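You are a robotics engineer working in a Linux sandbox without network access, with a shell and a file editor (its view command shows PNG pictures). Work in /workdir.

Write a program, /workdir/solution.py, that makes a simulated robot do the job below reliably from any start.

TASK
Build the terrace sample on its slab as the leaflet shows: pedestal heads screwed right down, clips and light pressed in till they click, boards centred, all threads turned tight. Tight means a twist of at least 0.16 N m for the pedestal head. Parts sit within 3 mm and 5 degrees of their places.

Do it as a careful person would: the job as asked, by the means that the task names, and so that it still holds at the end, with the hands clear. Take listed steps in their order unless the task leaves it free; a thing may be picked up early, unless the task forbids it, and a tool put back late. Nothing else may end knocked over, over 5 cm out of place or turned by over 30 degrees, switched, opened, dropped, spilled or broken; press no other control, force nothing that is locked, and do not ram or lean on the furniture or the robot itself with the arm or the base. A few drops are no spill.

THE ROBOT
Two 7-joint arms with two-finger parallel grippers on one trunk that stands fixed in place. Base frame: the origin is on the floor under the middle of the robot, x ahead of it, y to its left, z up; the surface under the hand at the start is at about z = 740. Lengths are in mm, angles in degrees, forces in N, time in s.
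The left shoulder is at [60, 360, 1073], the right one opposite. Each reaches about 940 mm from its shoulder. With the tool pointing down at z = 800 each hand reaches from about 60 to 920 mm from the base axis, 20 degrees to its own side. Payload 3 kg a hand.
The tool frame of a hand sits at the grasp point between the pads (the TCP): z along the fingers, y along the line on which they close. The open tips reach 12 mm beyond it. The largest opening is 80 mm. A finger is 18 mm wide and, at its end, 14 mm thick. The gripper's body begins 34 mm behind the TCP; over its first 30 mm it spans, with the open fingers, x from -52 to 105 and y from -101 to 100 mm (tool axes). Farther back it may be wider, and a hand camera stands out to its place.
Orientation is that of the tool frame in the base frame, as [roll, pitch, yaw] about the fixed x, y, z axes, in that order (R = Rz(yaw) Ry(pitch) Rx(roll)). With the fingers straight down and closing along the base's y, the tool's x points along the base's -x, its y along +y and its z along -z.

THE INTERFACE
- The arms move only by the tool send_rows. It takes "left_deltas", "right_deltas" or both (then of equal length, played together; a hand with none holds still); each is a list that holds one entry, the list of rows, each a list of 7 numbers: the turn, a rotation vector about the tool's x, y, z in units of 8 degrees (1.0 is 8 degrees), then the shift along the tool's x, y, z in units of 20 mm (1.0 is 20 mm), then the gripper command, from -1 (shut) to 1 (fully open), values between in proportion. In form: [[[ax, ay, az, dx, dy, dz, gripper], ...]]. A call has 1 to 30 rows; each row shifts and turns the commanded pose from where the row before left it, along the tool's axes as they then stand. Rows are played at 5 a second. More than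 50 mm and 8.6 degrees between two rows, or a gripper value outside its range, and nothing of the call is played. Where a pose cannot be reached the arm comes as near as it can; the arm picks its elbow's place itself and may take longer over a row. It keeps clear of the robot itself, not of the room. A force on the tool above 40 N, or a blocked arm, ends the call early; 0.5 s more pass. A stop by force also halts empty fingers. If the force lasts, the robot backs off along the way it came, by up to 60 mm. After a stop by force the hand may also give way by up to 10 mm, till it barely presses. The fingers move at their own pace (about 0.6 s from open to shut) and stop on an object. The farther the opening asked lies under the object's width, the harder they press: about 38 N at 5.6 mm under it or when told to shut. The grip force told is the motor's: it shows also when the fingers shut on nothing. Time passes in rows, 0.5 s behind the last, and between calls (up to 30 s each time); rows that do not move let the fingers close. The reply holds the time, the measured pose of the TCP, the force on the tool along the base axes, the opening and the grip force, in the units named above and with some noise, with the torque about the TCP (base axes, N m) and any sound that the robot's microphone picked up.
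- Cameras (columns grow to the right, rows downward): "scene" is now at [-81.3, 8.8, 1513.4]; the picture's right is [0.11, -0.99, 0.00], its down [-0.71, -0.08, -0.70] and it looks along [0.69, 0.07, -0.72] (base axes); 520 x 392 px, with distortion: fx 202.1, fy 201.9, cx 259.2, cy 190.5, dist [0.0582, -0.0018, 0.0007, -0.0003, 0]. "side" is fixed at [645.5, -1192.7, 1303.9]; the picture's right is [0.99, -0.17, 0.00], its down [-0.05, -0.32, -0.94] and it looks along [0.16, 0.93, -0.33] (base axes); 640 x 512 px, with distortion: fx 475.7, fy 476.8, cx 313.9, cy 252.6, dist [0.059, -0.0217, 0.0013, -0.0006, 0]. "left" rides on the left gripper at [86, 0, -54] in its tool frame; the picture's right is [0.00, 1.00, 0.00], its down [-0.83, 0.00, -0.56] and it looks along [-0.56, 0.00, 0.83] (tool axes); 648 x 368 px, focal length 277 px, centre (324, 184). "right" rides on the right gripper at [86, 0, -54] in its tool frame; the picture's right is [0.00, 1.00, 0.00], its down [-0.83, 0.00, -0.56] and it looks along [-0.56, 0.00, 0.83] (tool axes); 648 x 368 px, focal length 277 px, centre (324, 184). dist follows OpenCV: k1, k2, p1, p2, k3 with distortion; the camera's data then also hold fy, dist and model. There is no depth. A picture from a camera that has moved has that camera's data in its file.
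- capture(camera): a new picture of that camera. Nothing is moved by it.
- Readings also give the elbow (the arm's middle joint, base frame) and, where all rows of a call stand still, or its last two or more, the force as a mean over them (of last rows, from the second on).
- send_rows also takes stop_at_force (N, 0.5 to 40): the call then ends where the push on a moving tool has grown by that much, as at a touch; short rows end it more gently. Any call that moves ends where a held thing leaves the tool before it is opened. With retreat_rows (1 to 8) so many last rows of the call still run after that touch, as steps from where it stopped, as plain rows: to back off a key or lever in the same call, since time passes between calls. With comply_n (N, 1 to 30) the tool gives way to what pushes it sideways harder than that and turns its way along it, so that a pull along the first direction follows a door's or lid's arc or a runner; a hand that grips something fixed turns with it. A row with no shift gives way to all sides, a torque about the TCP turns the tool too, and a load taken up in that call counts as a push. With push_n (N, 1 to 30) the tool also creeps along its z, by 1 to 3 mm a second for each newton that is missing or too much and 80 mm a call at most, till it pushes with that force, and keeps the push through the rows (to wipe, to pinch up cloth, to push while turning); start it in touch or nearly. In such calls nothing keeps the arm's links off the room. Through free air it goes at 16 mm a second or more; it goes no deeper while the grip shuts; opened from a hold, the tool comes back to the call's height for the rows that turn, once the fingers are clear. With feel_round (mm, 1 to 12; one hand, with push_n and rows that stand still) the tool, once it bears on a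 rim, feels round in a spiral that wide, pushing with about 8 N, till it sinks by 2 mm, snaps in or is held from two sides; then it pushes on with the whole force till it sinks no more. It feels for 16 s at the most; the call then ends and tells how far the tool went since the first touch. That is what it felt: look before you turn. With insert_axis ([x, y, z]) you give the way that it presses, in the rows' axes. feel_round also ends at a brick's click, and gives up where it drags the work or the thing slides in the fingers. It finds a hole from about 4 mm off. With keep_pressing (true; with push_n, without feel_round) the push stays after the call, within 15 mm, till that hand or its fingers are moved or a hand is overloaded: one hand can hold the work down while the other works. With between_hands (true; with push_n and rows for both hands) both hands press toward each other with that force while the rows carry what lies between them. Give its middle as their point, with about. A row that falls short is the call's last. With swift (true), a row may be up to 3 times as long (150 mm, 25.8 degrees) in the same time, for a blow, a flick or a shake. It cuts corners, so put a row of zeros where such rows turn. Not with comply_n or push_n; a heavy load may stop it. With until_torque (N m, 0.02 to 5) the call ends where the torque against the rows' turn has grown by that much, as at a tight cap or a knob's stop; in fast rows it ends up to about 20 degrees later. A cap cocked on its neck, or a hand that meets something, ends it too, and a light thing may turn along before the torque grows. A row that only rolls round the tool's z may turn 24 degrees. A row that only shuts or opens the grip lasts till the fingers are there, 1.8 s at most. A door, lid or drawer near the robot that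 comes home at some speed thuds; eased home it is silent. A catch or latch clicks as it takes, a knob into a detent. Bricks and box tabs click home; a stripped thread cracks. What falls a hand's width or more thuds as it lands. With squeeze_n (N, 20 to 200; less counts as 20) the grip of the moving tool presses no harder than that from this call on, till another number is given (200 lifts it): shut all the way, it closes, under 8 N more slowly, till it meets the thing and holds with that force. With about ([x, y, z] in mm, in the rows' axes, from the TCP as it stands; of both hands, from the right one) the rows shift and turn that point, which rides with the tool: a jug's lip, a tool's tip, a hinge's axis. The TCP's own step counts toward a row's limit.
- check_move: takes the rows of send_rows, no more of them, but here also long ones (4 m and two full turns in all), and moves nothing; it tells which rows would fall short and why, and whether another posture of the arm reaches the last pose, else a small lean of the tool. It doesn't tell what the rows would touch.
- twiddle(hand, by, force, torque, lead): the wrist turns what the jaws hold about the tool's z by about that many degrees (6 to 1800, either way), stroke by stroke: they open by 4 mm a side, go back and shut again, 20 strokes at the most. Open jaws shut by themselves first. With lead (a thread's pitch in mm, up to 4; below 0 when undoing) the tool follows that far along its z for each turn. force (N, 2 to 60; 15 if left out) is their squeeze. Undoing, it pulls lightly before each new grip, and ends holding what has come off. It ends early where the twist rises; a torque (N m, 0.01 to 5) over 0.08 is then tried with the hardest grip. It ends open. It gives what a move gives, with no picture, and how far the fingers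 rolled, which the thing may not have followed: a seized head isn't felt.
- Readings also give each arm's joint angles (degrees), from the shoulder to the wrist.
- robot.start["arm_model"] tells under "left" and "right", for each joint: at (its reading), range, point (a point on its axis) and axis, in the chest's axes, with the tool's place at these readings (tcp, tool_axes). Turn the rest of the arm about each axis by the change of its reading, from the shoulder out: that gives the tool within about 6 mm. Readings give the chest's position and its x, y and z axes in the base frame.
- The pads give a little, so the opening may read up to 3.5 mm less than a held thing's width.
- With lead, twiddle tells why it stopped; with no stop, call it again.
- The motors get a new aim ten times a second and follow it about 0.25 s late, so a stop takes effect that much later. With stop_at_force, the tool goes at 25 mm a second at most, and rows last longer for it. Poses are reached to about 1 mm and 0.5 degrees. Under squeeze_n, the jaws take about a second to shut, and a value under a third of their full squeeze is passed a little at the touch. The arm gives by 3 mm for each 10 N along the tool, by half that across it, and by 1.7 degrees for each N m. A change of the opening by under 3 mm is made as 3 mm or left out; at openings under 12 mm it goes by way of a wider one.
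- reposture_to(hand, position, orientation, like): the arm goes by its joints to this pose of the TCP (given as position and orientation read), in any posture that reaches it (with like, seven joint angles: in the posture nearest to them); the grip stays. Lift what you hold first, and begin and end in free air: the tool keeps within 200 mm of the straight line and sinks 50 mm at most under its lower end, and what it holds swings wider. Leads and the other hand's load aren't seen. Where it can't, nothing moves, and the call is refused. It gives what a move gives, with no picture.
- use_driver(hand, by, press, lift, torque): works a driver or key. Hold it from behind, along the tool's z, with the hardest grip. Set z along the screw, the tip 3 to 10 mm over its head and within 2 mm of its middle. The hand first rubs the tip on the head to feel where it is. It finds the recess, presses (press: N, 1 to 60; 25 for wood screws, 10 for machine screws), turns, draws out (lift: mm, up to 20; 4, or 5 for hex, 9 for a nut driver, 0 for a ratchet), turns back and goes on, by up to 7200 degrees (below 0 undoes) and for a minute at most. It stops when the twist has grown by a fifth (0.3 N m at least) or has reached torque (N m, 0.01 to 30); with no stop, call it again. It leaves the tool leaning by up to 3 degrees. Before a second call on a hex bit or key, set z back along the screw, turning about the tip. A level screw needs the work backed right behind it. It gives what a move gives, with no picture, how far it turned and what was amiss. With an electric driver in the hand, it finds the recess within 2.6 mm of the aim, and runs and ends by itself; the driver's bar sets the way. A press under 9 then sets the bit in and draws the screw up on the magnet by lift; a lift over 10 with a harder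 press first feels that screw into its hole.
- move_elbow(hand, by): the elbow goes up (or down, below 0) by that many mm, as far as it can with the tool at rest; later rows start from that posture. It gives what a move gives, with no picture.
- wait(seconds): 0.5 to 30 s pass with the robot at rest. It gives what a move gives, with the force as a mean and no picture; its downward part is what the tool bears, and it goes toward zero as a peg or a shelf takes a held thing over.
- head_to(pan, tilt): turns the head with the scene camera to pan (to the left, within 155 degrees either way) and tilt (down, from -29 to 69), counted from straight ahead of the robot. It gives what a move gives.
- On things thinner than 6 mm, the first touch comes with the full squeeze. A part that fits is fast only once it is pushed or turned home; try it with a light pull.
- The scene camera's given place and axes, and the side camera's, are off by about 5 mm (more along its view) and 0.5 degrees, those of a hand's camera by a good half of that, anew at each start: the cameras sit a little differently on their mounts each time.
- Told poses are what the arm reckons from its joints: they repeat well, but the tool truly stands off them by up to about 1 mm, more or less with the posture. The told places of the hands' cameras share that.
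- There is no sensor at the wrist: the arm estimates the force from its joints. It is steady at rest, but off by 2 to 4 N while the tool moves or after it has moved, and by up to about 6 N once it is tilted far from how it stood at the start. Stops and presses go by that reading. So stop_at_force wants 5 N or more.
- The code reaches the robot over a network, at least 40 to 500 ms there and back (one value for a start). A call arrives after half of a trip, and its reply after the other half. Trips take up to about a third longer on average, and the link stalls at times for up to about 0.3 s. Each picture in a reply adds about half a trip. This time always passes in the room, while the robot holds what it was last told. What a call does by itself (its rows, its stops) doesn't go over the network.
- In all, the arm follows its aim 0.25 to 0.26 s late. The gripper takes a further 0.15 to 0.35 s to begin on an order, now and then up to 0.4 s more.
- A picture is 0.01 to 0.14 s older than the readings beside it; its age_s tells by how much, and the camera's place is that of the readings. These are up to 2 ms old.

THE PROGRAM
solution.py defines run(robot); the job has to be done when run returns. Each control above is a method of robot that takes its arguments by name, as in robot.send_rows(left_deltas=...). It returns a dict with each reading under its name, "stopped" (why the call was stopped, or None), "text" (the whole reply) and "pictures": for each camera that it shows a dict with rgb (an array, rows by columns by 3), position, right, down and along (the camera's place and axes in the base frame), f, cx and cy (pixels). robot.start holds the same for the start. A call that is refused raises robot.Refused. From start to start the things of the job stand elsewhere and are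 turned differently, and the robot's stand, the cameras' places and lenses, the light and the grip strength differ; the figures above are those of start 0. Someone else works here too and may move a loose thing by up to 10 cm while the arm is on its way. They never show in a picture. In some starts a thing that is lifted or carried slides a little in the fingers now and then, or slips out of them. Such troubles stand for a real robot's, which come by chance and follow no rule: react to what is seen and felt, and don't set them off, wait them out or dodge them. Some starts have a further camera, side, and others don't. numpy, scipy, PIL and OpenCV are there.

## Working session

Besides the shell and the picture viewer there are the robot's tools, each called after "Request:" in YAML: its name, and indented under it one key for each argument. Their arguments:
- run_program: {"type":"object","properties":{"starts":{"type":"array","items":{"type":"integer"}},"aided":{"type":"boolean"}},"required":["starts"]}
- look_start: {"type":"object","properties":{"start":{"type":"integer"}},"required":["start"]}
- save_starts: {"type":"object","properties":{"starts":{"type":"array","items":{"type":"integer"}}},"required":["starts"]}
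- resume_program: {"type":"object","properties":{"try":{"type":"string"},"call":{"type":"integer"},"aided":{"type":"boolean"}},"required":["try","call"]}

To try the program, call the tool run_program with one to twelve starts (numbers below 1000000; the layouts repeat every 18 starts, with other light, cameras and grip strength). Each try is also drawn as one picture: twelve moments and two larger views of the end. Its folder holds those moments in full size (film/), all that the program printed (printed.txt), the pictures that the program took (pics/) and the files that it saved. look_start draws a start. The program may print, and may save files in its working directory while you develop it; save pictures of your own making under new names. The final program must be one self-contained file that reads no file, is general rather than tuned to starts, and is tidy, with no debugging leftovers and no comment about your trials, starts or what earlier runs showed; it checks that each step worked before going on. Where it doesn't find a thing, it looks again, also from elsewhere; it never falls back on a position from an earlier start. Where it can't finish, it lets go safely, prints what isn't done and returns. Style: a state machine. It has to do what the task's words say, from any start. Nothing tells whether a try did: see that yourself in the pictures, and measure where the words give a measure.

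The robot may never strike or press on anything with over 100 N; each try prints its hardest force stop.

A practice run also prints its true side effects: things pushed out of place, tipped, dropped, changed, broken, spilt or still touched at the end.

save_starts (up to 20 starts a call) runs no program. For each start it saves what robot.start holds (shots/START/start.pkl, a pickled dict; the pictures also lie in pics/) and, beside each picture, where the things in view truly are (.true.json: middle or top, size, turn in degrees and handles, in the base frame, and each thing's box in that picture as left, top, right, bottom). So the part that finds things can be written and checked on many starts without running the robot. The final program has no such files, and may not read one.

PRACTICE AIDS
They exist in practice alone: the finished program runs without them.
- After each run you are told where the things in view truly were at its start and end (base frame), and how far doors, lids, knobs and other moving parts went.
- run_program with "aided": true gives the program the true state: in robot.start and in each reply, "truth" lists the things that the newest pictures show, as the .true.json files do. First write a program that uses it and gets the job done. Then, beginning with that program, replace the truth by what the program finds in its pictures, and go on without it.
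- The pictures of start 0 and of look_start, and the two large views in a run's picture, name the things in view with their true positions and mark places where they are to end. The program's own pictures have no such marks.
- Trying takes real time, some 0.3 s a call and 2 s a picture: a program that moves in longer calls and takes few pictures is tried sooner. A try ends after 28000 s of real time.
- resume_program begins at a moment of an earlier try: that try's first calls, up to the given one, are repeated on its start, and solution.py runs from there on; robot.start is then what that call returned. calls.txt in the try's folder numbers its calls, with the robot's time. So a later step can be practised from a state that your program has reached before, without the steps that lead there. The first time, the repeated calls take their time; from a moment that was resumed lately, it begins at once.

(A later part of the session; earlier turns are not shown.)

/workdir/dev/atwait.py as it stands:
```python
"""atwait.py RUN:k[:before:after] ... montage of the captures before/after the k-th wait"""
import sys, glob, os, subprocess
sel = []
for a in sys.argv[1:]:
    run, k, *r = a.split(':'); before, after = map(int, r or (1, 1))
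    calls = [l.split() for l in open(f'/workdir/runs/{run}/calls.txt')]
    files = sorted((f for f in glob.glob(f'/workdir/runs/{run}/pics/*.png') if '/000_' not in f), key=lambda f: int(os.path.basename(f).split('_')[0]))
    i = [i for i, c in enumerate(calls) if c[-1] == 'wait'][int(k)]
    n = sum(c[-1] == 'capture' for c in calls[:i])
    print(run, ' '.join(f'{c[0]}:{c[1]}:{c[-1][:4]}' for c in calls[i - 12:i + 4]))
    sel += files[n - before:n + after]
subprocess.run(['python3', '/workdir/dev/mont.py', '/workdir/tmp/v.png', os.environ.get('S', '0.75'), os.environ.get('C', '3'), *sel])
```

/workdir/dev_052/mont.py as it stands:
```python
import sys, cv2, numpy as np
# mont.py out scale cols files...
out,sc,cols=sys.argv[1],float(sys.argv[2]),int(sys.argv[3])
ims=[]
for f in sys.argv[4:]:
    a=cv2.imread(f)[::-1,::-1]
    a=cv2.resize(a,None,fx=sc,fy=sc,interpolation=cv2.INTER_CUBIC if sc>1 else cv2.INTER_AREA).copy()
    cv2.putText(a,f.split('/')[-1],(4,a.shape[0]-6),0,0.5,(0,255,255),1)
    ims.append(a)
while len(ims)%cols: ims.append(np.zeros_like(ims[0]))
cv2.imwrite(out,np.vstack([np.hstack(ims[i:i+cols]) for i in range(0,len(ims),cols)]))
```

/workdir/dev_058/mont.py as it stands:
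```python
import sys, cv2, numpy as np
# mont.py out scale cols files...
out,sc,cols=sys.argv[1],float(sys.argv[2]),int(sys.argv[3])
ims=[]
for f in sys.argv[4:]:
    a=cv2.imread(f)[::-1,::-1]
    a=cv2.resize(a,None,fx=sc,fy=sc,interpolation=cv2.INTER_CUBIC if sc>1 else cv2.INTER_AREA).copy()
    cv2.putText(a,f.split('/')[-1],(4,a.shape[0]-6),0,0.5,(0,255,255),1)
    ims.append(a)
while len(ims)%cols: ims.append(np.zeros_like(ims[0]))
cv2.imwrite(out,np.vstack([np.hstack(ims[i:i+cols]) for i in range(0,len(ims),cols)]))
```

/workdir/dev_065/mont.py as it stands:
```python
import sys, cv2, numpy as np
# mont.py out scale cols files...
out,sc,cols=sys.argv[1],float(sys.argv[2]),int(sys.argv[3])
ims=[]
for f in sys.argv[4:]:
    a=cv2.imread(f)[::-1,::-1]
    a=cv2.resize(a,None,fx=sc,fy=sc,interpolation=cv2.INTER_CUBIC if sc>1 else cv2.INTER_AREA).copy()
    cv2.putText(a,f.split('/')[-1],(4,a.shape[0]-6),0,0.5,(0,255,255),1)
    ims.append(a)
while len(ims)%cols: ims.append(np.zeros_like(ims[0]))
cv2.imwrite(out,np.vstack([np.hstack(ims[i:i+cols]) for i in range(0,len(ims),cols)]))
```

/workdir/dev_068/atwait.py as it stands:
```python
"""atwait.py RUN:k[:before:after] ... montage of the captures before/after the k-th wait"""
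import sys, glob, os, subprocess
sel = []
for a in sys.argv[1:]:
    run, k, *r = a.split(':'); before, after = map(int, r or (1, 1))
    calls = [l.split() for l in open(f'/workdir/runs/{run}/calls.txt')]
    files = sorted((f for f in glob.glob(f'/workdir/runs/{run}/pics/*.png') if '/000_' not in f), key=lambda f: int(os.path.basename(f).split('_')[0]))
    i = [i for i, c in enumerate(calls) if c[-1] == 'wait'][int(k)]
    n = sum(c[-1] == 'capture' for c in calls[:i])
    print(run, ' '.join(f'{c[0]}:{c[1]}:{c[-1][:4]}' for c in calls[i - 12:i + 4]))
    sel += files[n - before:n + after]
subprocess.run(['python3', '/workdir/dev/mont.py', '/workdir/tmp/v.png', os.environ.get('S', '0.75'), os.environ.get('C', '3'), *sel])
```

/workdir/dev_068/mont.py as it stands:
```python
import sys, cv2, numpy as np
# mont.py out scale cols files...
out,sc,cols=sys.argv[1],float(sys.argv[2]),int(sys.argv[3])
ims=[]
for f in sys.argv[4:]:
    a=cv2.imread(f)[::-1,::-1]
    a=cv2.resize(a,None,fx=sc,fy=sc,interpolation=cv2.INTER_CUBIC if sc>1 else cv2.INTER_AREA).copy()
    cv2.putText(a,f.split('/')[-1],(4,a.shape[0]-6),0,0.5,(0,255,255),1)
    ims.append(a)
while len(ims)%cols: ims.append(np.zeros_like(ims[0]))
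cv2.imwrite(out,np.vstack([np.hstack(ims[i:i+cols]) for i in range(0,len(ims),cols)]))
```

```bash
cd /workdir && cat dev/p2_parts.py
```

```text
# ---------------------------------------------------------------- shapes (own frame: z up from the underside, x lengthwise)

@dataclass(frozen=True, eq=False)
class Solid:
    """A convex piece, as points on its skin. Its outline is sought by its colour; with none it only hides things."""
    points: np.ndarray
    colour: str = None
    mark: bool = False      # its top face serves to spot the part

    @cached_property
    def top(self):
        return self.points[:, 2].max()


def lathe(colour, *profile, at=(0, 0), mark=False):
    """A round piece from (radius, height) pairs."""
    angles = np.linspace(0, 2 * np.pi, 40, endpoint=False)
    radius, top = profile[-1]
    rings = [np.column_stack([at[0] + r * np.cos(angles), at[1] + r * np.sin(angles), np.full(40, z)])
             for r, z in (*profile, (radius / 2, top))]
    return Solid(np.vstack(rings), colour, mark)


def block(colour, xs, ys, zs, mark=False):
    grids = [np.linspace(low, high, math.ceil(abs(high - low) / 6) + 1) for low, high in (xs, ys)]
    return Solid(np.stack(np.meshgrid(*grids, zs), -1).reshape(-1, 3), colour, mark)


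@dataclass(frozen=True)
class Hold:
    """A way to hold a part: the fingertips' height over its underside, the tool's lean, and how little it is liked."""
    height: float
    roll: float = 0.0
    pitch: float = 0.0
    cost: float = 0.0
    depth: float = 5.0      # how far the fingers reach past the part's upright axis

    @property
    def axes(self):
        return turn("x", self.roll) @ turn("y", self.pitch) @ DOWN

    def tool(self, opening):
        corners = [(x, y * (opening / 2 + FINGER), TIP) for x in (-9, 9) for y in (-1, 1)]
        lowest = (np.array(corners) @ self.axes.T)[:, 2].min()
        return pose((*((self.depth - TIP) * self.axes[:2, 2]), self.height - lowest), self.axes)


class CrossHold(Hold):
    """A hold for a round part that has fallen over. Its height is where the fingers cross the part's axis."""

    def tool(self, opening):
        return pose(self.height * UP + (self.depth - TIP) * self.axes[:, 2], self.axes)


class StemHold(Hold):
    """A hold by the stem of a part that stands upside down, from which the other hand takes it over."""

    def tool(self, opening):
        return spin("x", 180) @ super().tool(opening)


class CornerHold(Hold):
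    """The shut fingers standing on one outer corner, which slides less than the edge of their pads."""

    def tool(self, opening):
        corners = np.array([(x, y, TIP) for x in (-9, 9) for y in (-FINGER, FINGER)]) @ self.axes.T
        return pose(self.height * UP - corners[corners[:, 2].argmin()], self.axes)


def leaning(height, *pitches):
    return [Hold(height, 0, side * pitch, pitch) for pitch in pitches for side in ((1, -1) if pitch else (1,))]


def crosswise(height, depth, *pitches, rolls=(0,)):
    return [CrossHold(height, roll, side * pitch, pitch / 2 + abs(roll), depth)
            for pitch in pitches for roll in rolls for side in (1, -1)]


@dataclass(frozen=True, eq=False)
class Kind:
    name: str
    solids: list
    period: float           # the turn that maps it onto itself; 0 if it is round
    width: float = 0.0      # between the jaws
    opening: float = 0.0    # of the jaws as they come down round it
    holds: list = ()
    entry: float = 0.0      # how far over its place it first meets what guides it
    rest: float = 0.0       # how far over its place it may come to rest by itself
    drop: float = 0.0       # from how high it may be let go where the fingers can't follow it down
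    stem: float = 0.0       # the width of its stem, if it has one that is pressed home till it clicks
    view: float = 155.0     # from how far it is best seen
    proof: float = 0.5      # the share of its outline that a picture has to show for it to count as seen
    spare_holds: list = ()  # further holds, for when it has fallen over
    tilts: tuple = ()       # at which it can then be laid down to be taken anew
    fallen_solids: list = ()    # what it is then sought by, if not by its usual colours

    @cached_property
    def as_fallen(self):
        return replace(self, solids=self.fallen_solids, view=200, proof=0.66) if self.fallen_solids else self

    @cached_property
    def skin(self):
        return np.vstack([solid.points for solid in self.solids])

    @cached_property
    def size(self):
        """Half its length, half its width, and its height."""
        return self.skin.max(0)

    @property
    def colours(self):
        return list(dict.fromkeys(solid.colour for solid in self.solids if solid.mark))

    @property
    def turns(self):
        return np.arange(0, 360, self.period or 15)

    def turned_over(self, place):
        return place @ shift(z=self.size[2]) @ spin("x", 180)


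FINGER = 14.5       # a fingertip's thickness
TIP = 12.0          # how far the tips reach beyond the TCP
TABLE_Z = 740.0
TABLE_X = (500.0, 950.0)    # the part of the table that the hands can work on
SLAB_TOP, HOLDER_TOP = 15.0, 12.0
STUDS = [(88, 80), (88, -80), (-88, 80), (-88, -80)]
BOARD_SOLID = Solid(np.vstack([block(None, (-120, 120), (-width, width), zs).points
                               for width, zs in ((29, (0, 19.8)), (28, (20.8,)))]), "wood", mark=True)
STEM_HOLDS = [StemHold(1.2, 0, pitch, 60 + abs(pitch), 3) for pitch in (0, 15, -15)]

SLAB = Kind("slab", period=360, solids=[
    block(None, (-135, 135), (-135, 135), (0, SLAB_TOP)),
    block("green", (-128.5, -111.5), (-32.5, 32.5), (SLAB_TOP + 0.1,), mark=True),
    *(lathe("dark", (38, 15), (38, 19), at=at, mark=True) for at in STUDS),
    *(lathe("dark", (20.5, 19), (20.5, 37.5), at=at) for at in STUDS),
    *(lathe("yellow", (14, 38), (14, 51), (12, 53), at=at) for at in STUDS)])
HOLDER = Kind("holder", period=180, solids=[block("tan", (-101, 101), (-42.5, 42.5), (0, HOLDER_TOP), mark=True)])
HEAD = Kind("head", period=0, width=50, opening=62, holds=leaning(12, 0, 12, 24), entry=16, rest=12, proof=0.62, solids=[
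    lathe("dark", (20.5, 0), (20.5, 19.5)),
    lathe("dark", (25.8, 19.5), (25.8, 25.3), (24.8, 26.3), mark=True),
    lathe("dark", (4, 26.3), (4, 49), (1.5, 53))],
    spare_holds=crosswise(23, 5, 36, 48, 75, 105), tilts=(75,))
PAD = Kind("pad", period=0, width=39, opening=54, holds=leaning(2, 0, 10, 20), entry=27, rest=9, proof=0.75, solids=[
    lathe("red", (20.8, 0), (20.8, 8), mark=True)],
    spare_holds=crosswise(6, 5, 45))
JOIST = Kind("joist", period=180, width=36, opening=46, entry=19, rest=5, view=260, proof=0.62, solids=[
    block(None, (-102, 102), (-18, 18), (0, 24)),
    *(block("strip", (-101, 101), (11 * side, 16 * side), (24.1,), mark=True) for side in (-1, 1)),
    *(lathe("edge", (4.7, 24.1), at=(x, 0)) for x in (-88, -66, 0, 66, 88))],
    # Leaning across the joist gains reach and keeps the gripper's body off the leaflet behind it.
    holds=[Hold(10, cost=45)] + [Hold(height, side * roll, pitch, roll + abs(pitch))
                                 for roll, height in ((14, 2.2), (18, 1.2)) for side in (1, -1) for pitch in (0, 12, -12)])
CLIP = Kind("clip", period=0, width=17, opening=30, holds=leaning(2, 0, 12, 24), entry=8, rest=2, stem=8, proof=0.8,
            solids=[lathe("blue", (2, -8), (4, -6), (4, -0.5)),
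                    lathe("blue", (8.9, 0), (8.9, 10), (7, 12), mark=True)],
            spare_holds=(crosswise(5.5, 1.5, 50) + crosswise(5, 5, 90) + STEM_HOLDS
                         + crosswise(3, 4, 70, 90, 110, rolls=(-60, -30, 30, 60, 90))),
            tilts=(90,))
BOARD = Kind("board", period=180, width=57.6, opening=63.5, entry=12, drop=9.5, view=260, solids=[BOARD_SOLID],
             holds=[Hold(8), Hold(13, cost=3), Hold(8, 0, 12, 15), Hold(8, 0, -12, 15)])
DRILLED = replace(BOARD, name="drilled board", solids=[BOARD_SOLID, lathe("edge", (8.5, 20.9))])
BORE = Kind("bore", period=0, solids=DRILLED.solids[1:])
LIGHT = Kind("light", period=0, width=30.5, opening=45, holds=leaning(2, 0, 12, 24), entry=12, rest=2, stem=16,
             solids=[lathe(None, (8, -8), (8, -0.5)),
                     lathe(None, (16.5, 0), (16.5, 8)),
                     lathe("steel", (16.5, 8), (14, 10.7)),
                     lathe("lens", (12.15, 10.8), mark=True)],
             spare_holds=crosswise(7, 5, 45) + crosswise(4, 5, 70) + STEM_HOLDS, tilts=(55,),
             # Steel stands out against wood only, and the lens may face down.
             fallen_solids=[lathe("black", (6.5, -8), (8, -6), (8, -0.5), mark=True),
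                            lathe("edge", (16.5, 0)),
                            lathe(None, (16.5, 0), (16.5, 8), (14, 10.7)),
                            lathe("lens", (12.15, 10.8), mark=True)])
TOUCH_POINT = Kind("touch point", period=0, solids=[], holds=leaning(2, 0, 15, 25, 35, 45))
CORNER_POINT = replace(TOUCH_POINT, holds=[CornerHold(2, roll, hold.pitch, hold.cost)
                                           for hold in leaning(2, 8, 15, 25, 35, 45) for roll in (8, -8)])
BOARDS = (BOARD, DRILLED)
LOOSE_KINDS = (HOLDER, HEAD, PAD, JOIST, BOARD, DRILLED, CLIP, LIGHT)
FINGER_BOXES = slice(8)     # the fingers among the gripper's boxes


def gripper_boxes(opening):
    """The gripper in its tool frame, as (x, y, z) ranges; the fingers come first."""
    inner = opening / 2
    fingers = [((-10, 10), sorted((side * (inner + near), side * (inner + far))), zs) for side in (-1, 1)
               for near, far, zs in ((0, FINGER, (-5, TIP)), (3, 17.5, (-9, -5)), (4, 21, (-14, -9)), (7, 27, (-34, -14)))]
    body = [((-24, 24), (-102, 102), (-64, -34)), ((-34, 34), (-102, 102), (-120, -64)),
            ((-52, -22), (-17, 17), (-80, -42)), ((22, 108), (-10, 10), (-120, -62)), ((76, 108), (-16, 16), (-76, -41))]
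    wrist = ((-50, 50), (-50, 50), (-260, -120))
    return np.array([*fingers, *body, wrist], float)


class Part:
    """A thing in the room. Its pose is kept relative to what bears it (the slab, a hand), if anything does."""

    def __init__(self, kind, place):
        self.kind, self.bearer, self.local = kind, None, place
        self.misses = []        # the holds with which it couldn't be taken or placed
        self.bumps = []         # where the fingertips met something beside it

    @property
    def pose(self):
        return self.local if self.bearer is None else self.bearer.pose @ self.local

    @pose.setter
    def pose(self, place):
        self.local = place if self.bearer is None else inverse(self.bearer.pose) @ place

    @property
    def at(self):
        return self.pose[:3, 3]

    def pass_to(self, bearer):
        place = self.pose
        self.bearer = bearer
        self.pose = place

    @property
    def skin(self):
        return apply(self.pose, self.kind.skin)

    @property
    def middle(self):
        return apply(self.pose, (0, 0, self.kind.size[2] / 2))

    @property
    def fallen(self):
        return tilt(self.pose) > 2.5

    def covers(self, points, margin=0.0):
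        """Which of the points lie straight over or under the part, if it is upright."""
        x, y = abs(apply(inverse(self.pose), points)[..., :2]).T
        length, width = self.kind.size[:2] + margin
        return (x < length) & (y < width) if self.kind.period else np.hypot(x, y) < length

    def drag_points(self, way):
        """Where on its top it may be pressed to drag it that way. The farther behind its middle, the less it tips."""
        spots = ((8, 3), (0, 40, -40, 75, -75)) if self.kind.period else ((7, 0, -7), (0,))
        for behind, along in itertools.product(*spots):
            x, y, _ = self.middle + along * self.pose[:3, 0] - behind * unit(way)
            yield Part(CORNER_POINT if self.kind.period else TOUCH_POINT, shift(x, y, self.skin[:, 2].max()))


@dataclass(eq=False)
class Seat:
    """A place of the sample, given relative to the slab or to the part in another seat."""
    kind: Kind
    local: np.ndarray
    on: "Seat" = None
    part: Part = None


def leaflet_steps():
    """The sample's seats in the leaflet's order. The middle board comes last, as its neighbours hinder the fingers."""
    heads = [Seat(HEAD, flat(x, y, 37.7)) for x, y in STUDS]
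    pads = [Seat(PAD, shift(z=26.1), head) for head in heads]
    joists = [Seat(JOIST, flat(0, y, 71.7)) for y in (80, -80)]
    clips = [Seat(CLIP, shift(x, 0, 24), joist) for joist in joists for x in (66, 0, -66)]
    boards = [Seat(kind, flat(x, 0, 95.7, 90)) for kind, x in ((BOARD, 66), (BOARD, -66), (DRILLED, 0))]
    return heads + pads + joists + clips + boards + [Seat(LIGHT, shift(z=20.8), boards[-1])]
```

View /workdir/tmp/v.png

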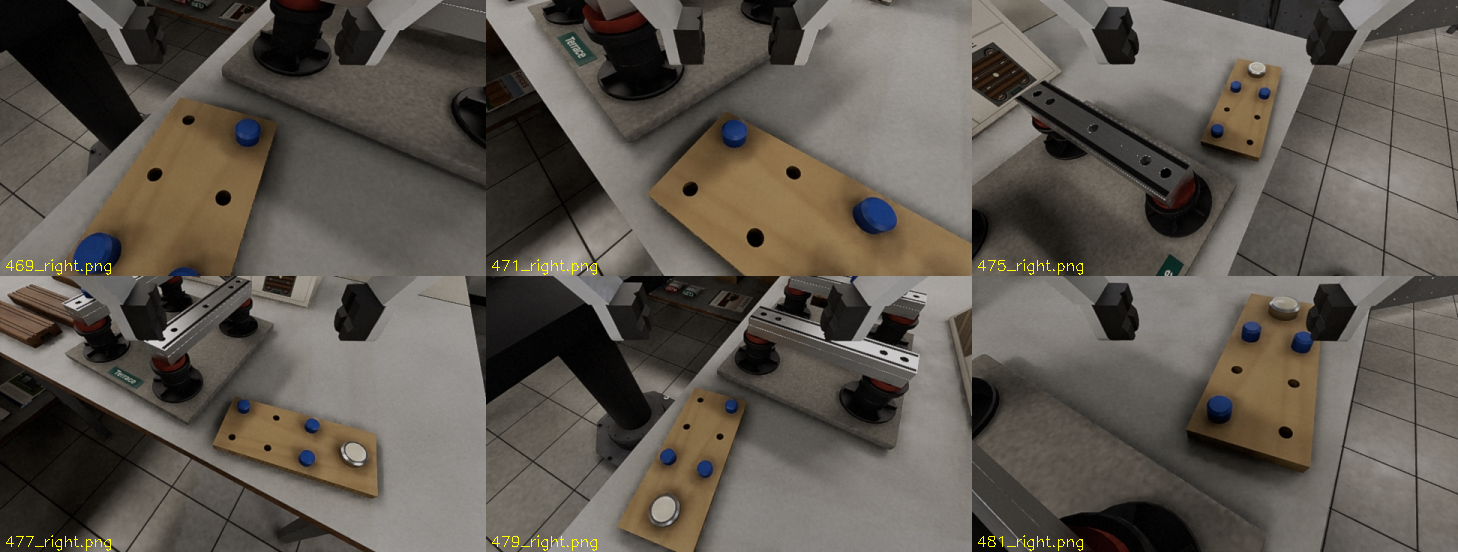

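View /workdir/runs/068_start295/film.png

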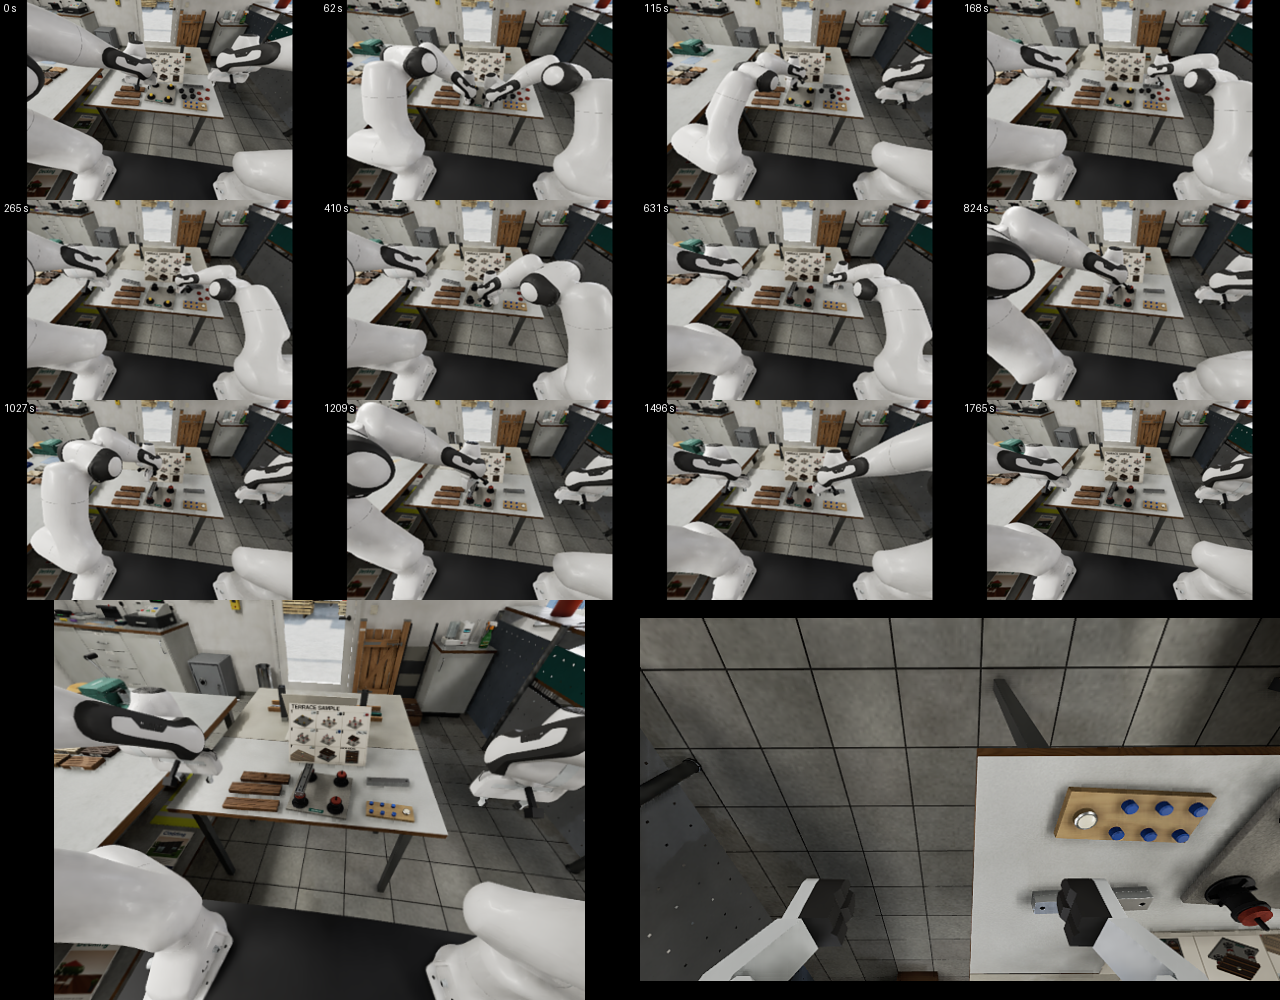

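```bash
cd /workdir && S=0.9 C=3 python3 dev/atwait.py 068_start295:1:2:7; python3 - <<'E'
import cv2,numpy as np
ims=[cv2.imread(f'/workdir/runs/068_start284/pics/{n}_right.png') for n in (469,471)]
cv2.imwrite('/workdir/tmp/w.png',np.hstack([cv2.resize(np.clip(i[140:215,290:365]*2.0,0,255).astype('uint8'),None,fx=6,fy=6,interpolation=cv2.INTER_CUBIC) for i in ims]))
E
```

```text
068_start295 306:619.4:send 307:621.6:send 308:621.9:capt 309:624.8:send 310:628.6:send 311:628.9:capt 312:631.4:send 313:632.4:send 314:634.4:send 315:636.3:send 316:637.9:send 317:639.7:send 318:641.6:wait 319:643.2:send 320:648.4:send 321:648.7:capt
```

View /workdir/tmp/v.png

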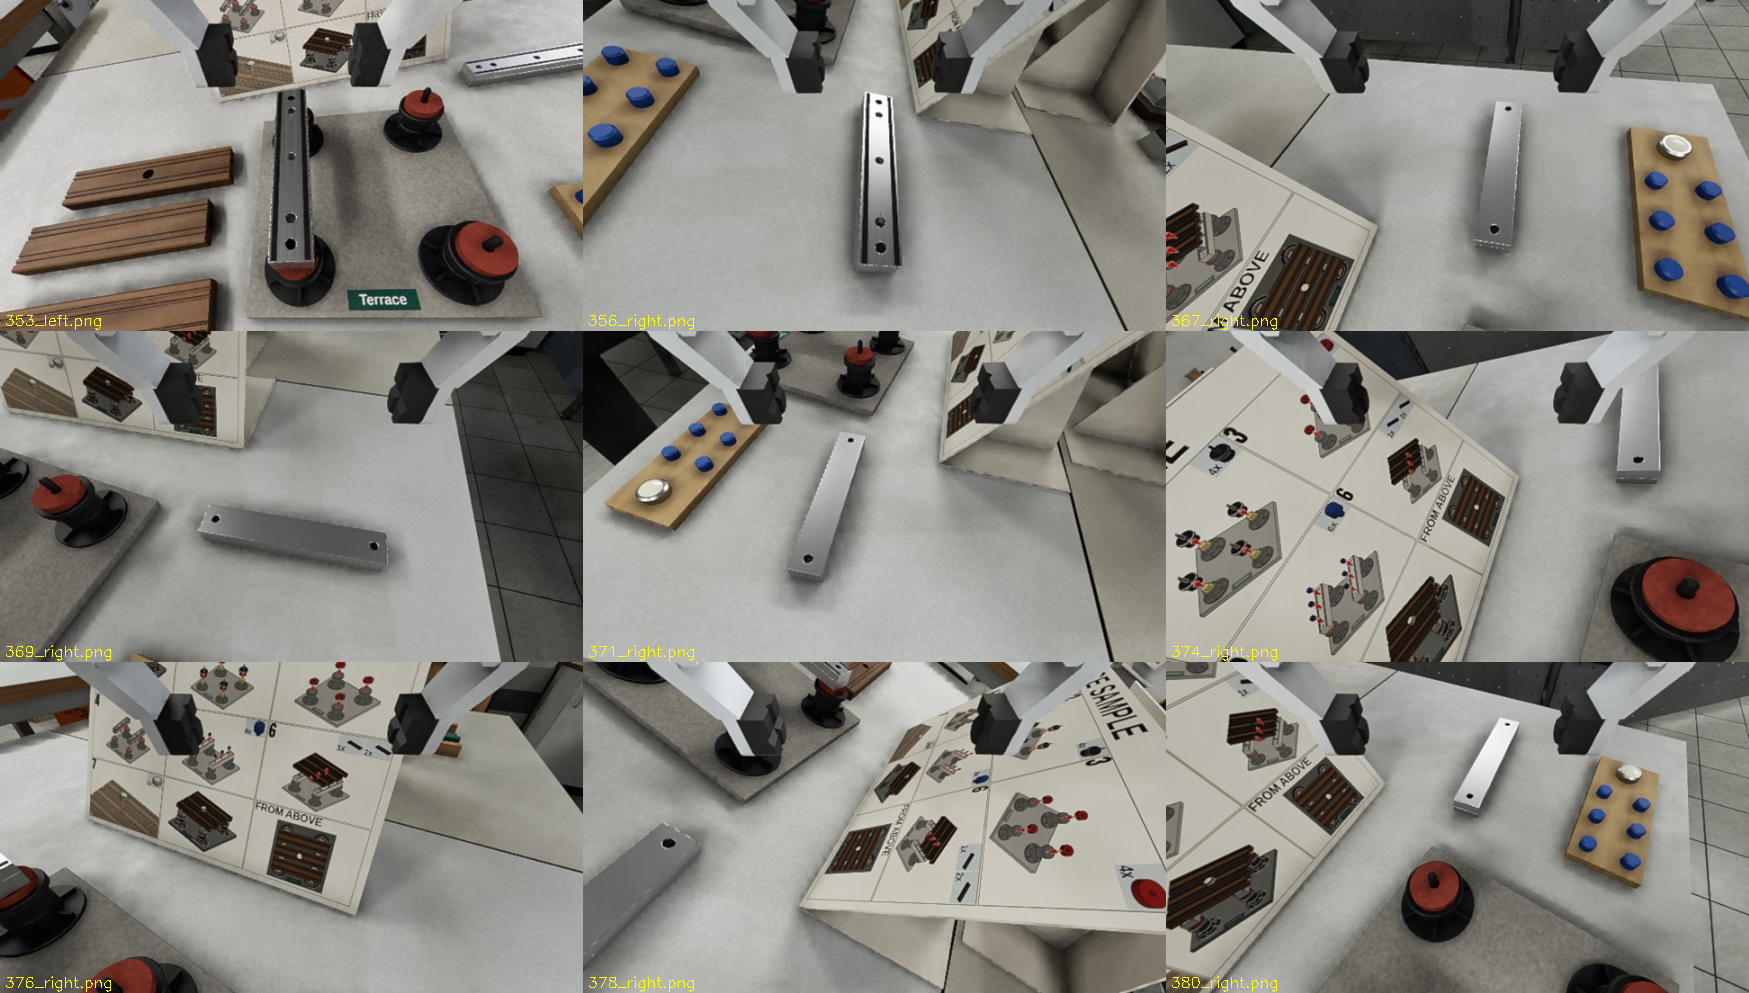

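View /workdir/tmp/w.png

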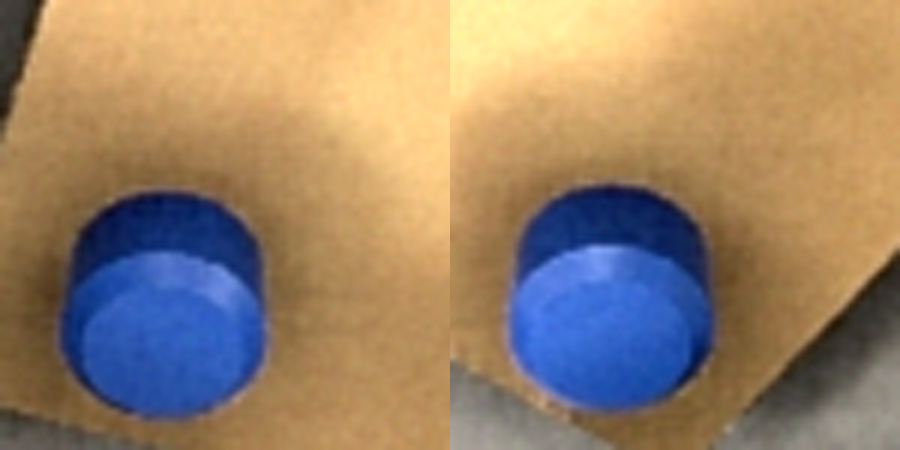

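```bash
cd /workdir && cat dev/p3_vision.py
```

```text
# ---------------------------------------------------------------- seeing

CAMERA = np.array([86.0, 0.0, -54.0])       # a hand camera's place and line of sight in the tool frame
SIGHT = np.array([-0.5613, 0.0, 0.8277])

# For each colour: the mix of red, green and blue that drops across its outline, and the least drop that counts.
CONTRAST = {"dark": ((-1 / 3, -1 / 3, -1 / 3), 0.10), "strip": ((-1 / 3, -1 / 3, -1 / 3), 0.08),
            "edge": ((1 / 3, 1 / 3, 1 / 3), 0.06), "lens": ((1 / 3, 1 / 3, 1 / 3), 0.08),
            "red": ((0.93, -1.07, -0.07), 0.08), "blue": ((-0.57, -0.57, 0.93), 0.10), "yellow": ((0, 1, -1), 0.15),
            "green": ((-1, 1, 0), 0.07), "wood": ((0.9, -0.1, -1.1), 0.05), "tan": ((1, 0, -1), 0.08),
            "steel": ((-1, 0, 1), 0.06), "black": ((-1 / 3, -1 / 3, -1 / 3), 0.035)}
# Red less green and green less blue, over the brightness.
HUES = {"grey": (0, 0), "red": (0.85, 0.1), "blue": (-0.33, -0.7), "yellow": (0.18, 0.68), "green": (-0.35, 0.03),
        "wood": (0.27, 0.19), "tan": (0.15, 0.26)}
UNDECIDED = 0.4     # what a hidden pixel counts for


class Shot:
    """A picture from a hand's camera, scaled so that the table is white."""

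    def __init__(self, picture, mount=np.eye(4)):
        rgb = picture["rgb"].astype(np.float32)
        light = rgb.mean(2)
        grey = np.ptp(rgb, axis=2) < 0.28 * light
        grey &= light >= np.median(light[grey])
        self.rgb = rgb / np.median(rgb[grey], axis=0)
        axes = np.column_stack([picture["right"], picture["down"], picture["along"]])
        self.told = pose(picture["position"], Rotation.from_matrix(axes).as_matrix())
        self.camera = self.told @ mount
        self.focus, self.centre = picture["f"], np.array([picture["cx"], picture["cy"]]) - 0.5
        self.fingers = []       # the hand's own fingers, which hide things
        self.contrasts = {}

    def pixels(self, points):
        """Where points given in the camera's frame appear."""
        return self.centre + self.focus * points[..., :2] / np.maximum(points[..., 2:], 1.0)

    def sample(self, image, points, outside):
        """What an image of this picture's size holds at a grid of points given in the base frame."""
        where = np.float32(self.pixels(apply(inverse(self.camera), points)))
        return cv2.remap(image, where, None, cv2.INTER_NEAREST, borderValue=outside)

    def contrast(self, colour):
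        if colour not in self.contrasts:
            self.contrasts[colour] = self.rgb @ np.float32(CONTRAST[colour][0])
        return self.contrasts[colour]

    def mask(self, colour):
        """How much each pixel looks like that colour, from 0 to 1."""
        rgb = cv2.GaussianBlur(self.rgb, (0, 0), 0.7)
        light = rgb.mean(2)
        hue = -np.diff(rgb, axis=2) / (light[..., None] + 0.1)
        nearest = np.argmin([((hue - centre) ** 2).sum(2) for centre in HUES.values()], axis=0)
        named = {name: nearest == index for index, name in enumerate(HUES)}
        if colour == "strip":
            around = cv2.morphologyEx(light, cv2.MORPH_CLOSE, np.ones((11, 11)))
            return np.float32(np.clip((0.86 - light / (around + 0.05)) / 0.25, 0, 1) * named["grey"])
        if colour == "lens":
            around = cv2.morphologyEx(light, cv2.MORPH_OPEN, np.ones((41, 41)))
            return np.float32((light > 1.2 * around) & (light > 0.75) & named["grey"])
        if colour == "black":
            around = cv2.medianBlur(np.uint8(np.clip(light * 128, 0, 255)), 45) / 128
            return np.float32(np.clip((0.55 - light / (around + 0.02)) / 0.2, 0, 1) * named["grey"])
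        if colour == "dark":
            return np.float32(np.clip((0.68 - light) / 0.2, 0, 1) * named["grey"])
        return np.float32(named[colour])


def spot(shot, kind, level):
    """Likely poses of parts of a kind that lie flat at that height, the likeliest first."""
    grain, corner, size = 2.0, np.array([380.0, -660.0]), (350, 660)
    marks = [solid for solid in kind.solids if solid.mark]
    ground = np.stack(np.meshgrid(*(corner[k] + grain * np.arange(size[k]) for k in (0, 1)), indexing="ij"), -1)
    half = int(max(np.linalg.norm(solid.points[:, :2], axis=1).max() for solid in marks) / grain) + 6

    def draw(canvas, points, value):
        cv2.fillConvexPoly(canvas, cv2.convexHull(np.int32(16 * points[:, ::-1])), value, shift=4)

    plans = {}
    for solid in marks:
        if solid.colour not in plans:
            heights = np.full((*size, 1), level + solid.top)
            where = np.float32(shot.pixels(apply(inverse(shot.camera), np.dstack([ground, heights]))))
            plans[solid.colour] = cv2.remap(shot.mask(solid.colour), where[..., 0], where[..., 1], cv2.INTER_LINEAR)
    yaws = np.arange(-kind.period / 2, kind.period / 2, 3.0) if kind.period else [0.0]
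    best, best_yaw = np.zeros(size, np.float32), np.zeros(size)
    for yaw in yaws:
        score = 0
        for colour, plan in plans.items():
            inside = np.zeros((2 * half + 1, 2 * half + 1), np.float32)
            for solid in marks:
                if solid.colour == colour:
                    draw(inside, (solid.points @ turn("z", yaw).T)[:, :2] / grain + half, 1)
            around = cv2.dilate(inside, np.ones((9, 9))) - inside
            score += cv2.filter2D(plan, -1, inside / inside.sum() - 0.6 * around / around.sum()) / len(plans)
        best_yaw[score > best] = yaw
        best = np.maximum(best, score)
    found = []
    while best.max() > 0.35 and len(found) < 14:
        index = np.unravel_index(best.argmax(), size)
        found.append(flat(*ground[index], level, best_yaw[index]))
        draw(best, (apply(found[-1], 1.3 * np.vstack([m.points for m in marks]))[:, :2] - corner) / grain, 0)
    return found


def outline(shot, points):
    """Evenly spaced points on the outline of a convex piece (camera frame), with their pixels and outward normals."""
    pixels = shot.pixels(points)
    hull = cv2.convexHull(np.float32(pixels), returnPoints=False)[:, 0]
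    hull = np.append(hull, hull[0])
    sides = np.diff(pixels[hull], axis=0)
    lengths = np.linalg.norm(sides, axis=1) + 1e-9
    ends = np.append(0, np.cumsum(lengths))
    steps = np.linspace(0, ends[-1], int(np.clip(ends[-1] / 3.5, 12, 1200)), endpoint=False)
    side = np.searchsorted(ends, steps, "right") - 1
    share = ((steps - ends[side]) / lengths[side])[:, None]
    first, second = points[hull[side]], points[hull[side + 1]]
    share = share * first[:, 2:] / (share * first[:, 2:] + (1 - share) * second[:, 2:])
    samples = first + share * (second - first)
    return samples, shot.pixels(samples), sides[side, ::-1] * (1, -1) / lengths[side, None]


def visible_outlines(shot, camera, sought, others):
    """The outlines of the sought parts that nothing hides, as (colour, points in the base frame, pixels, normals)."""
    pieces = []
    for index, (solids, place) in enumerate(sought + others + shot.fingers):
        eye = apply(inverse(place), camera[:3, 3])[2]
        pieces += [(place[2, 3] + abs(eye) - abs(eye - solid.top), apply(place, solid.points), solid.colour,
                    index < len(sought)) for solid in solids]
    pieces = [piece[1:] for piece in sorted(pieces, key=lambda piece: piece[0])]
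    height, width = shot.rgb.shape[:2]
    front = np.full((height, width), -1, np.int16)
    drawn, to_camera = [], inverse(camera)
    for index, (points, colour, wanted) in enumerate(pieces):
        points = apply(to_camera, points)
        points = points[points[:, 2] > 20]
        if len(points) > 3:
            cv2.fillConvexPoly(front, cv2.convexHull(np.int32(16 * shot.pixels(points))), index, shift=4)
            if wanted and colour:
                drawn.append((index, colour, points))
    colours = np.array([colour or "" for _, colour, _ in pieces] + [""])
    for index, colour, points in drawn:
        samples, pixels, normals = outline(shot, points)
        keep = ((pixels > 5) & (pixels < (width - 6, height - 6))).all(1)
        samples, pixels, normals = samples[keep], pixels[keep], normals[keep]
        inside, outside = (front[tuple(np.rint(pixels + step * normals).astype(int).T[::-1])] for step in (-1, 3))
        keep = (inside == index) & (outside < index) & (colours[outside] != colour)
        if keep.any():
            yield colour, apply(camera, samples[keep]), pixels[keep], normals[keep]


def find_edges(shot, colour, pixels, normals, reach):
    """The offsets along the normals to the strongest nearby edge of that colour, and where there is one."""
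    image = shot.contrast(colour)
    steps = np.arange(-reach - 2, reach + 2.01, 0.5)
    profile = 0
    for aside in (-1, 0, 1):
        where = np.float32((pixels + aside * normals[:, ::-1] * (-1, 1))[:, None] + steps[:, None] * normals[:, None])
        profile += cv2.remap(image, where[..., 0], where[..., 1], cv2.INTER_LINEAR, borderMode=cv2.BORDER_REPLICATE) / 3
    smooth = (profile[:, :-2] + profile[:, 1:-1] + profile[:, 2:]) / 3
    drop = smooth[:, :-4] - smooth[:, 4:]
    if colour in ("edge", "lens"):
        drop = abs(drop)
    before, here, after, steps = drop[:, :-2], drop[:, 1:-1], drop[:, 2:], steps[4:-4]
    peaks = here * (here >= before) * (here > after)
    best = np.arange(len(pixels)), np.argmax(peaks * np.exp(-0.5 * (steps / (reach + 1)) ** 2), axis=1)
    bend = np.minimum(before[best] - 2 * here[best] + after[best], -1e-6)
    return steps[best[1]] + 0.25 * (before[best] - after[best]) / bend, peaks[best] > CONTRAST[colour][1]


def match_outlines(shot, camera, sought, others, reach):
    """The visible outline points, the edge pixels found for them, their normals, and which of them have an edge."""
    rows = [np.zeros((0, 8))]
    for colour, points, pixels, normals in visible_outlines(shot, camera, sought, others):
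        offsets, seen = find_edges(shot, colour, pixels, normals, max(2, round(reach)))
        rows.append(np.column_stack([points, pixels + (offsets * seen)[:, None] * normals, normals, seen]))
    points, edges, normals, seen = np.hsplit(np.vstack(rows), (3, 5, 7))
    return points, edges, normals, seen[:, 0] > 0


@dataclass
class Fit:
    kind: Kind
    pose: np.ndarray
    mount: np.ndarray           # the correction found for the camera's place
    expected: int               # how many outline points should show
    count: int = 0              # how many of them lie on an edge
    lengthwise: float = 0.0     # the share on an edge among those that fix the part along its length

    @property
    def share(self):
        return self.count / max(self.expected, 1)

    @property
    def score(self):
        return self.share + self.lengthwise

    def support(self):
        """For choosing among poses: like the score, but it counts for less if little of the part would show."""
        return self.score * self.expected / (self.expected + 10)

    @property
    def good(self):
        return self.share > self.kind.proof and self.lengthwise > 0.35 and self.count >= 10

    @property
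    def convincing(self):
        """Good enough to believe in a part that wasn't known to be there."""
        return self.good and self.score > (1.6 if self.kind is JOIST else 1.1) and (self.count > 60 or not self.kind.period)


def fit(shots, part, others, slack, reach=10, riders=(), mount_slack=(0,) * 6):
    """Move a part, with what rides on it, till its outlines lie on the pictures' edges.

    slack: how far it may be off along and about its own axes. mount_slack: the same for the camera on its hand.
    """
    start = part.pose
    members = [(member.kind.solids, inverse(start) @ member.pose) for member in (part, *riders)]
    others = [(other.kind.solids, other.pose) for other in others if other is not part and other not in riders]
    slack = np.array([*slack, *mount_slack], float)
    free = np.eye(12)[slack > 0] * slack
    x = np.zeros(12)

    def misses(x):
        """How far each outline point lies from its edge, along the normal and along the outline."""
        gaps = np.vstack([shot.pixels(apply(inverse(shot.camera @ twist(x[6:])) @ start @ twist(x[:6]), points)) - edges
                          for shot, points, edges in matches])
        return (gaps * normals).sum(1), (gaps * normals[:, ::-1] * (-1, 1)).sum(1)

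    for reach in (reach, 0.6 * reach, 0.35 * reach, 2, 2):
        place, matches, normals, seen = start @ twist(x[:6]), [], [], []
        sought = [(solids, place @ local) for solids, local in members]
        for shot in shots:
            points, edges, outward, found = match_outlines(shot, shot.camera @ twist(x[6:]), sought, others, reach)
            matches.append((shot, apply(inverse(place), points), edges))
            normals.append(outward)
            seen.append(found)
        normals, seen = np.vstack(normals), np.concatenate(seen)
        if seen.sum() < 6:
            return Fit(part.kind, start, np.eye(4), len(seen))
        for _ in range(2):
            miss = misses(x)[0]
            slopes = np.column_stack([(misses(x + 1e-3 * step)[0] - miss) * 1e3 for step in free])
            weighted = slopes.T * seen * 150 / (seen.sum() + 50) / (1 + (miss / max(0.5, reach / 4)) ** 2)
            pull = x[slack > 0] / slack[slack > 0]
            x = x - np.linalg.solve(weighted @ slopes + np.eye(len(free)), weighted @ miss + pull) @ free
    on_edge = seen & (abs(misses(x)[0]) < 1.2)
    across, along = np.subtract(misses(x + np.eye(12)[0]), misses(x)) ** 2
    fixing = across / (across + along + 1e-9) > 0.3
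    lengthwise = (on_edge & fixing).sum() / max(fixing.sum(), 4)
    return Fit(part.kind, start @ twist(x[:6]), twist(x[6:]), len(seen), int(on_edge.sum()), lengthwise)


def evidence(shot, colour, parts, table):
    """How much each pixel speaks for an unknown thing of that colour. Where known things may hide one, it is undecided."""
    alike, tall = np.zeros((2, *shot.rgb.shape[:2]), np.float32)
    for solids, place in [(part.kind.solids, part.pose) for part in parts] + shot.fingers:
        for solid in solids:
            points = apply(inverse(shot.camera) @ place, solid.points)
            if (points[:, 2] > 20).sum() > 3:
                hull = cv2.convexHull(np.int32(shot.pixels(points[points[:, 2] > 20])))
                if place[2, 3] + solid.top > table + 30:
                    cv2.fillConvexPoly(tall, hull, UNDECIDED)
                if (solid.colour or "dark") == colour and (solid.colour or place[2, 3] > table + 30):
                    cv2.fillConvexPoly(alike, hull, 1 - UNDECIDED)
    values = np.maximum(shot.mask(colour) * (1 - cv2.dilate(alike, np.ones((7, 7)))), tall)
    return np.pad(cv2.GaussianBlur(values, (0, 0), 1.2), 1, constant_values=UNDECIDED)


def guess_poses(shots, maps, kind, colour, around, reach):
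    """Poses near a place, however tilted, in which a part fills out what the maps show; the likeliest first.

    Many random poses are each improved by random steps, which get smaller from round to round.
    """
    def cover(points):
        for shot, values in zip(shots, maps):
            pixels = np.rint(shot.pixels(apply(inverse(shot.camera), points))).astype(int) + 1
            yield values[pixels[..., 1].clip(0, values.shape[0] - 1), pixels[..., 0].clip(0, values.shape[1] - 1)]

    def in_range(points):
        near = (abs(points - around) < (reach, reach, 130)).all(-1)
        return near & (points[..., 0] > TABLE_X[0]) & (points[..., 0] < TABLE_X[1])

    chance, tries, steps = np.random.default_rng(0), 200, 10
    model = np.vstack([solid.points for solid in kind.solids if solid.colour == colour])
    centre, extent = model.mean(0), np.ptp(model, axis=0).clip(15)
    model = chance.choice(model, 80) - centre
    model = np.vstack([model, model * (1 + 12 / extent)])
    cloud = around + chance.uniform((-reach, -reach, 0), (reach, reach, 130), (200000, 3))
    odds = np.prod(list(cover(cloud)), axis=0, dtype=float) ** 3 * in_range(cloud) + 1e-12
    middles = chance.choice(cloud, tries, p=odds / odds.sum())
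    flattest = 170 if centre[2] < -3 else 0     # what is under a part shows only when that is upside down
    steepest = 180 if kind.tilts else 45 if kind.period else 90
    angles = chance.uniform((0, flattest, 0), (360, steepest, 360), (tries, 3))
    turns = Rotation.from_euler("ZYZ", angles, degrees=True).as_matrix()
    for spread in np.geomspace(1, 0.06, 24):
        moves = chance.normal(size=(2, tries, steps, 3)) * spread * chance.random((2, tries, steps, 1))
        moves[:, :, 0] = 0
        middles = middles[:, None] + (moves[0] * extent / 2) @ turns.transpose(0, 2, 1)
        turns = turns[:, None] @ Rotation.from_rotvec(moves[1].reshape(-1, 3)).as_matrix().reshape(tries, steps, 3, 3)
        points = middles[:, :, None] + model @ turns.transpose(0, 1, 3, 2)
        inner, outer = np.mean(list(cover(points)), axis=0).reshape(tries, steps, 2, -1).mean(3).transpose(2, 0, 1)
        sunk = (around[2] - points[:, :, :80, 2].min(2)).clip(0)
        tilts = np.degrees(np.arccos(turns[..., 2, 2].clip(-1, 1)))
        barred = ~in_range(middles) | (tilts < flattest) | (tilts > steepest)
        scores = inner - 0.5 * outer - 0.02 * sunk - barred
        best = np.arange(tries), scores.argmax(1)
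        middles, turns, scores = middles[best], turns[best], scores[best]
    found = []
    for index in np.argsort(-scores):
        place = pose(middles[index], turns[index]) @ pose(-centre)
        if scores[index] > 0.25 and all(norm((place - other)[:3, 2:] * (20, 1)) > 12 for other in found):
            found.append(place)
    return found
```

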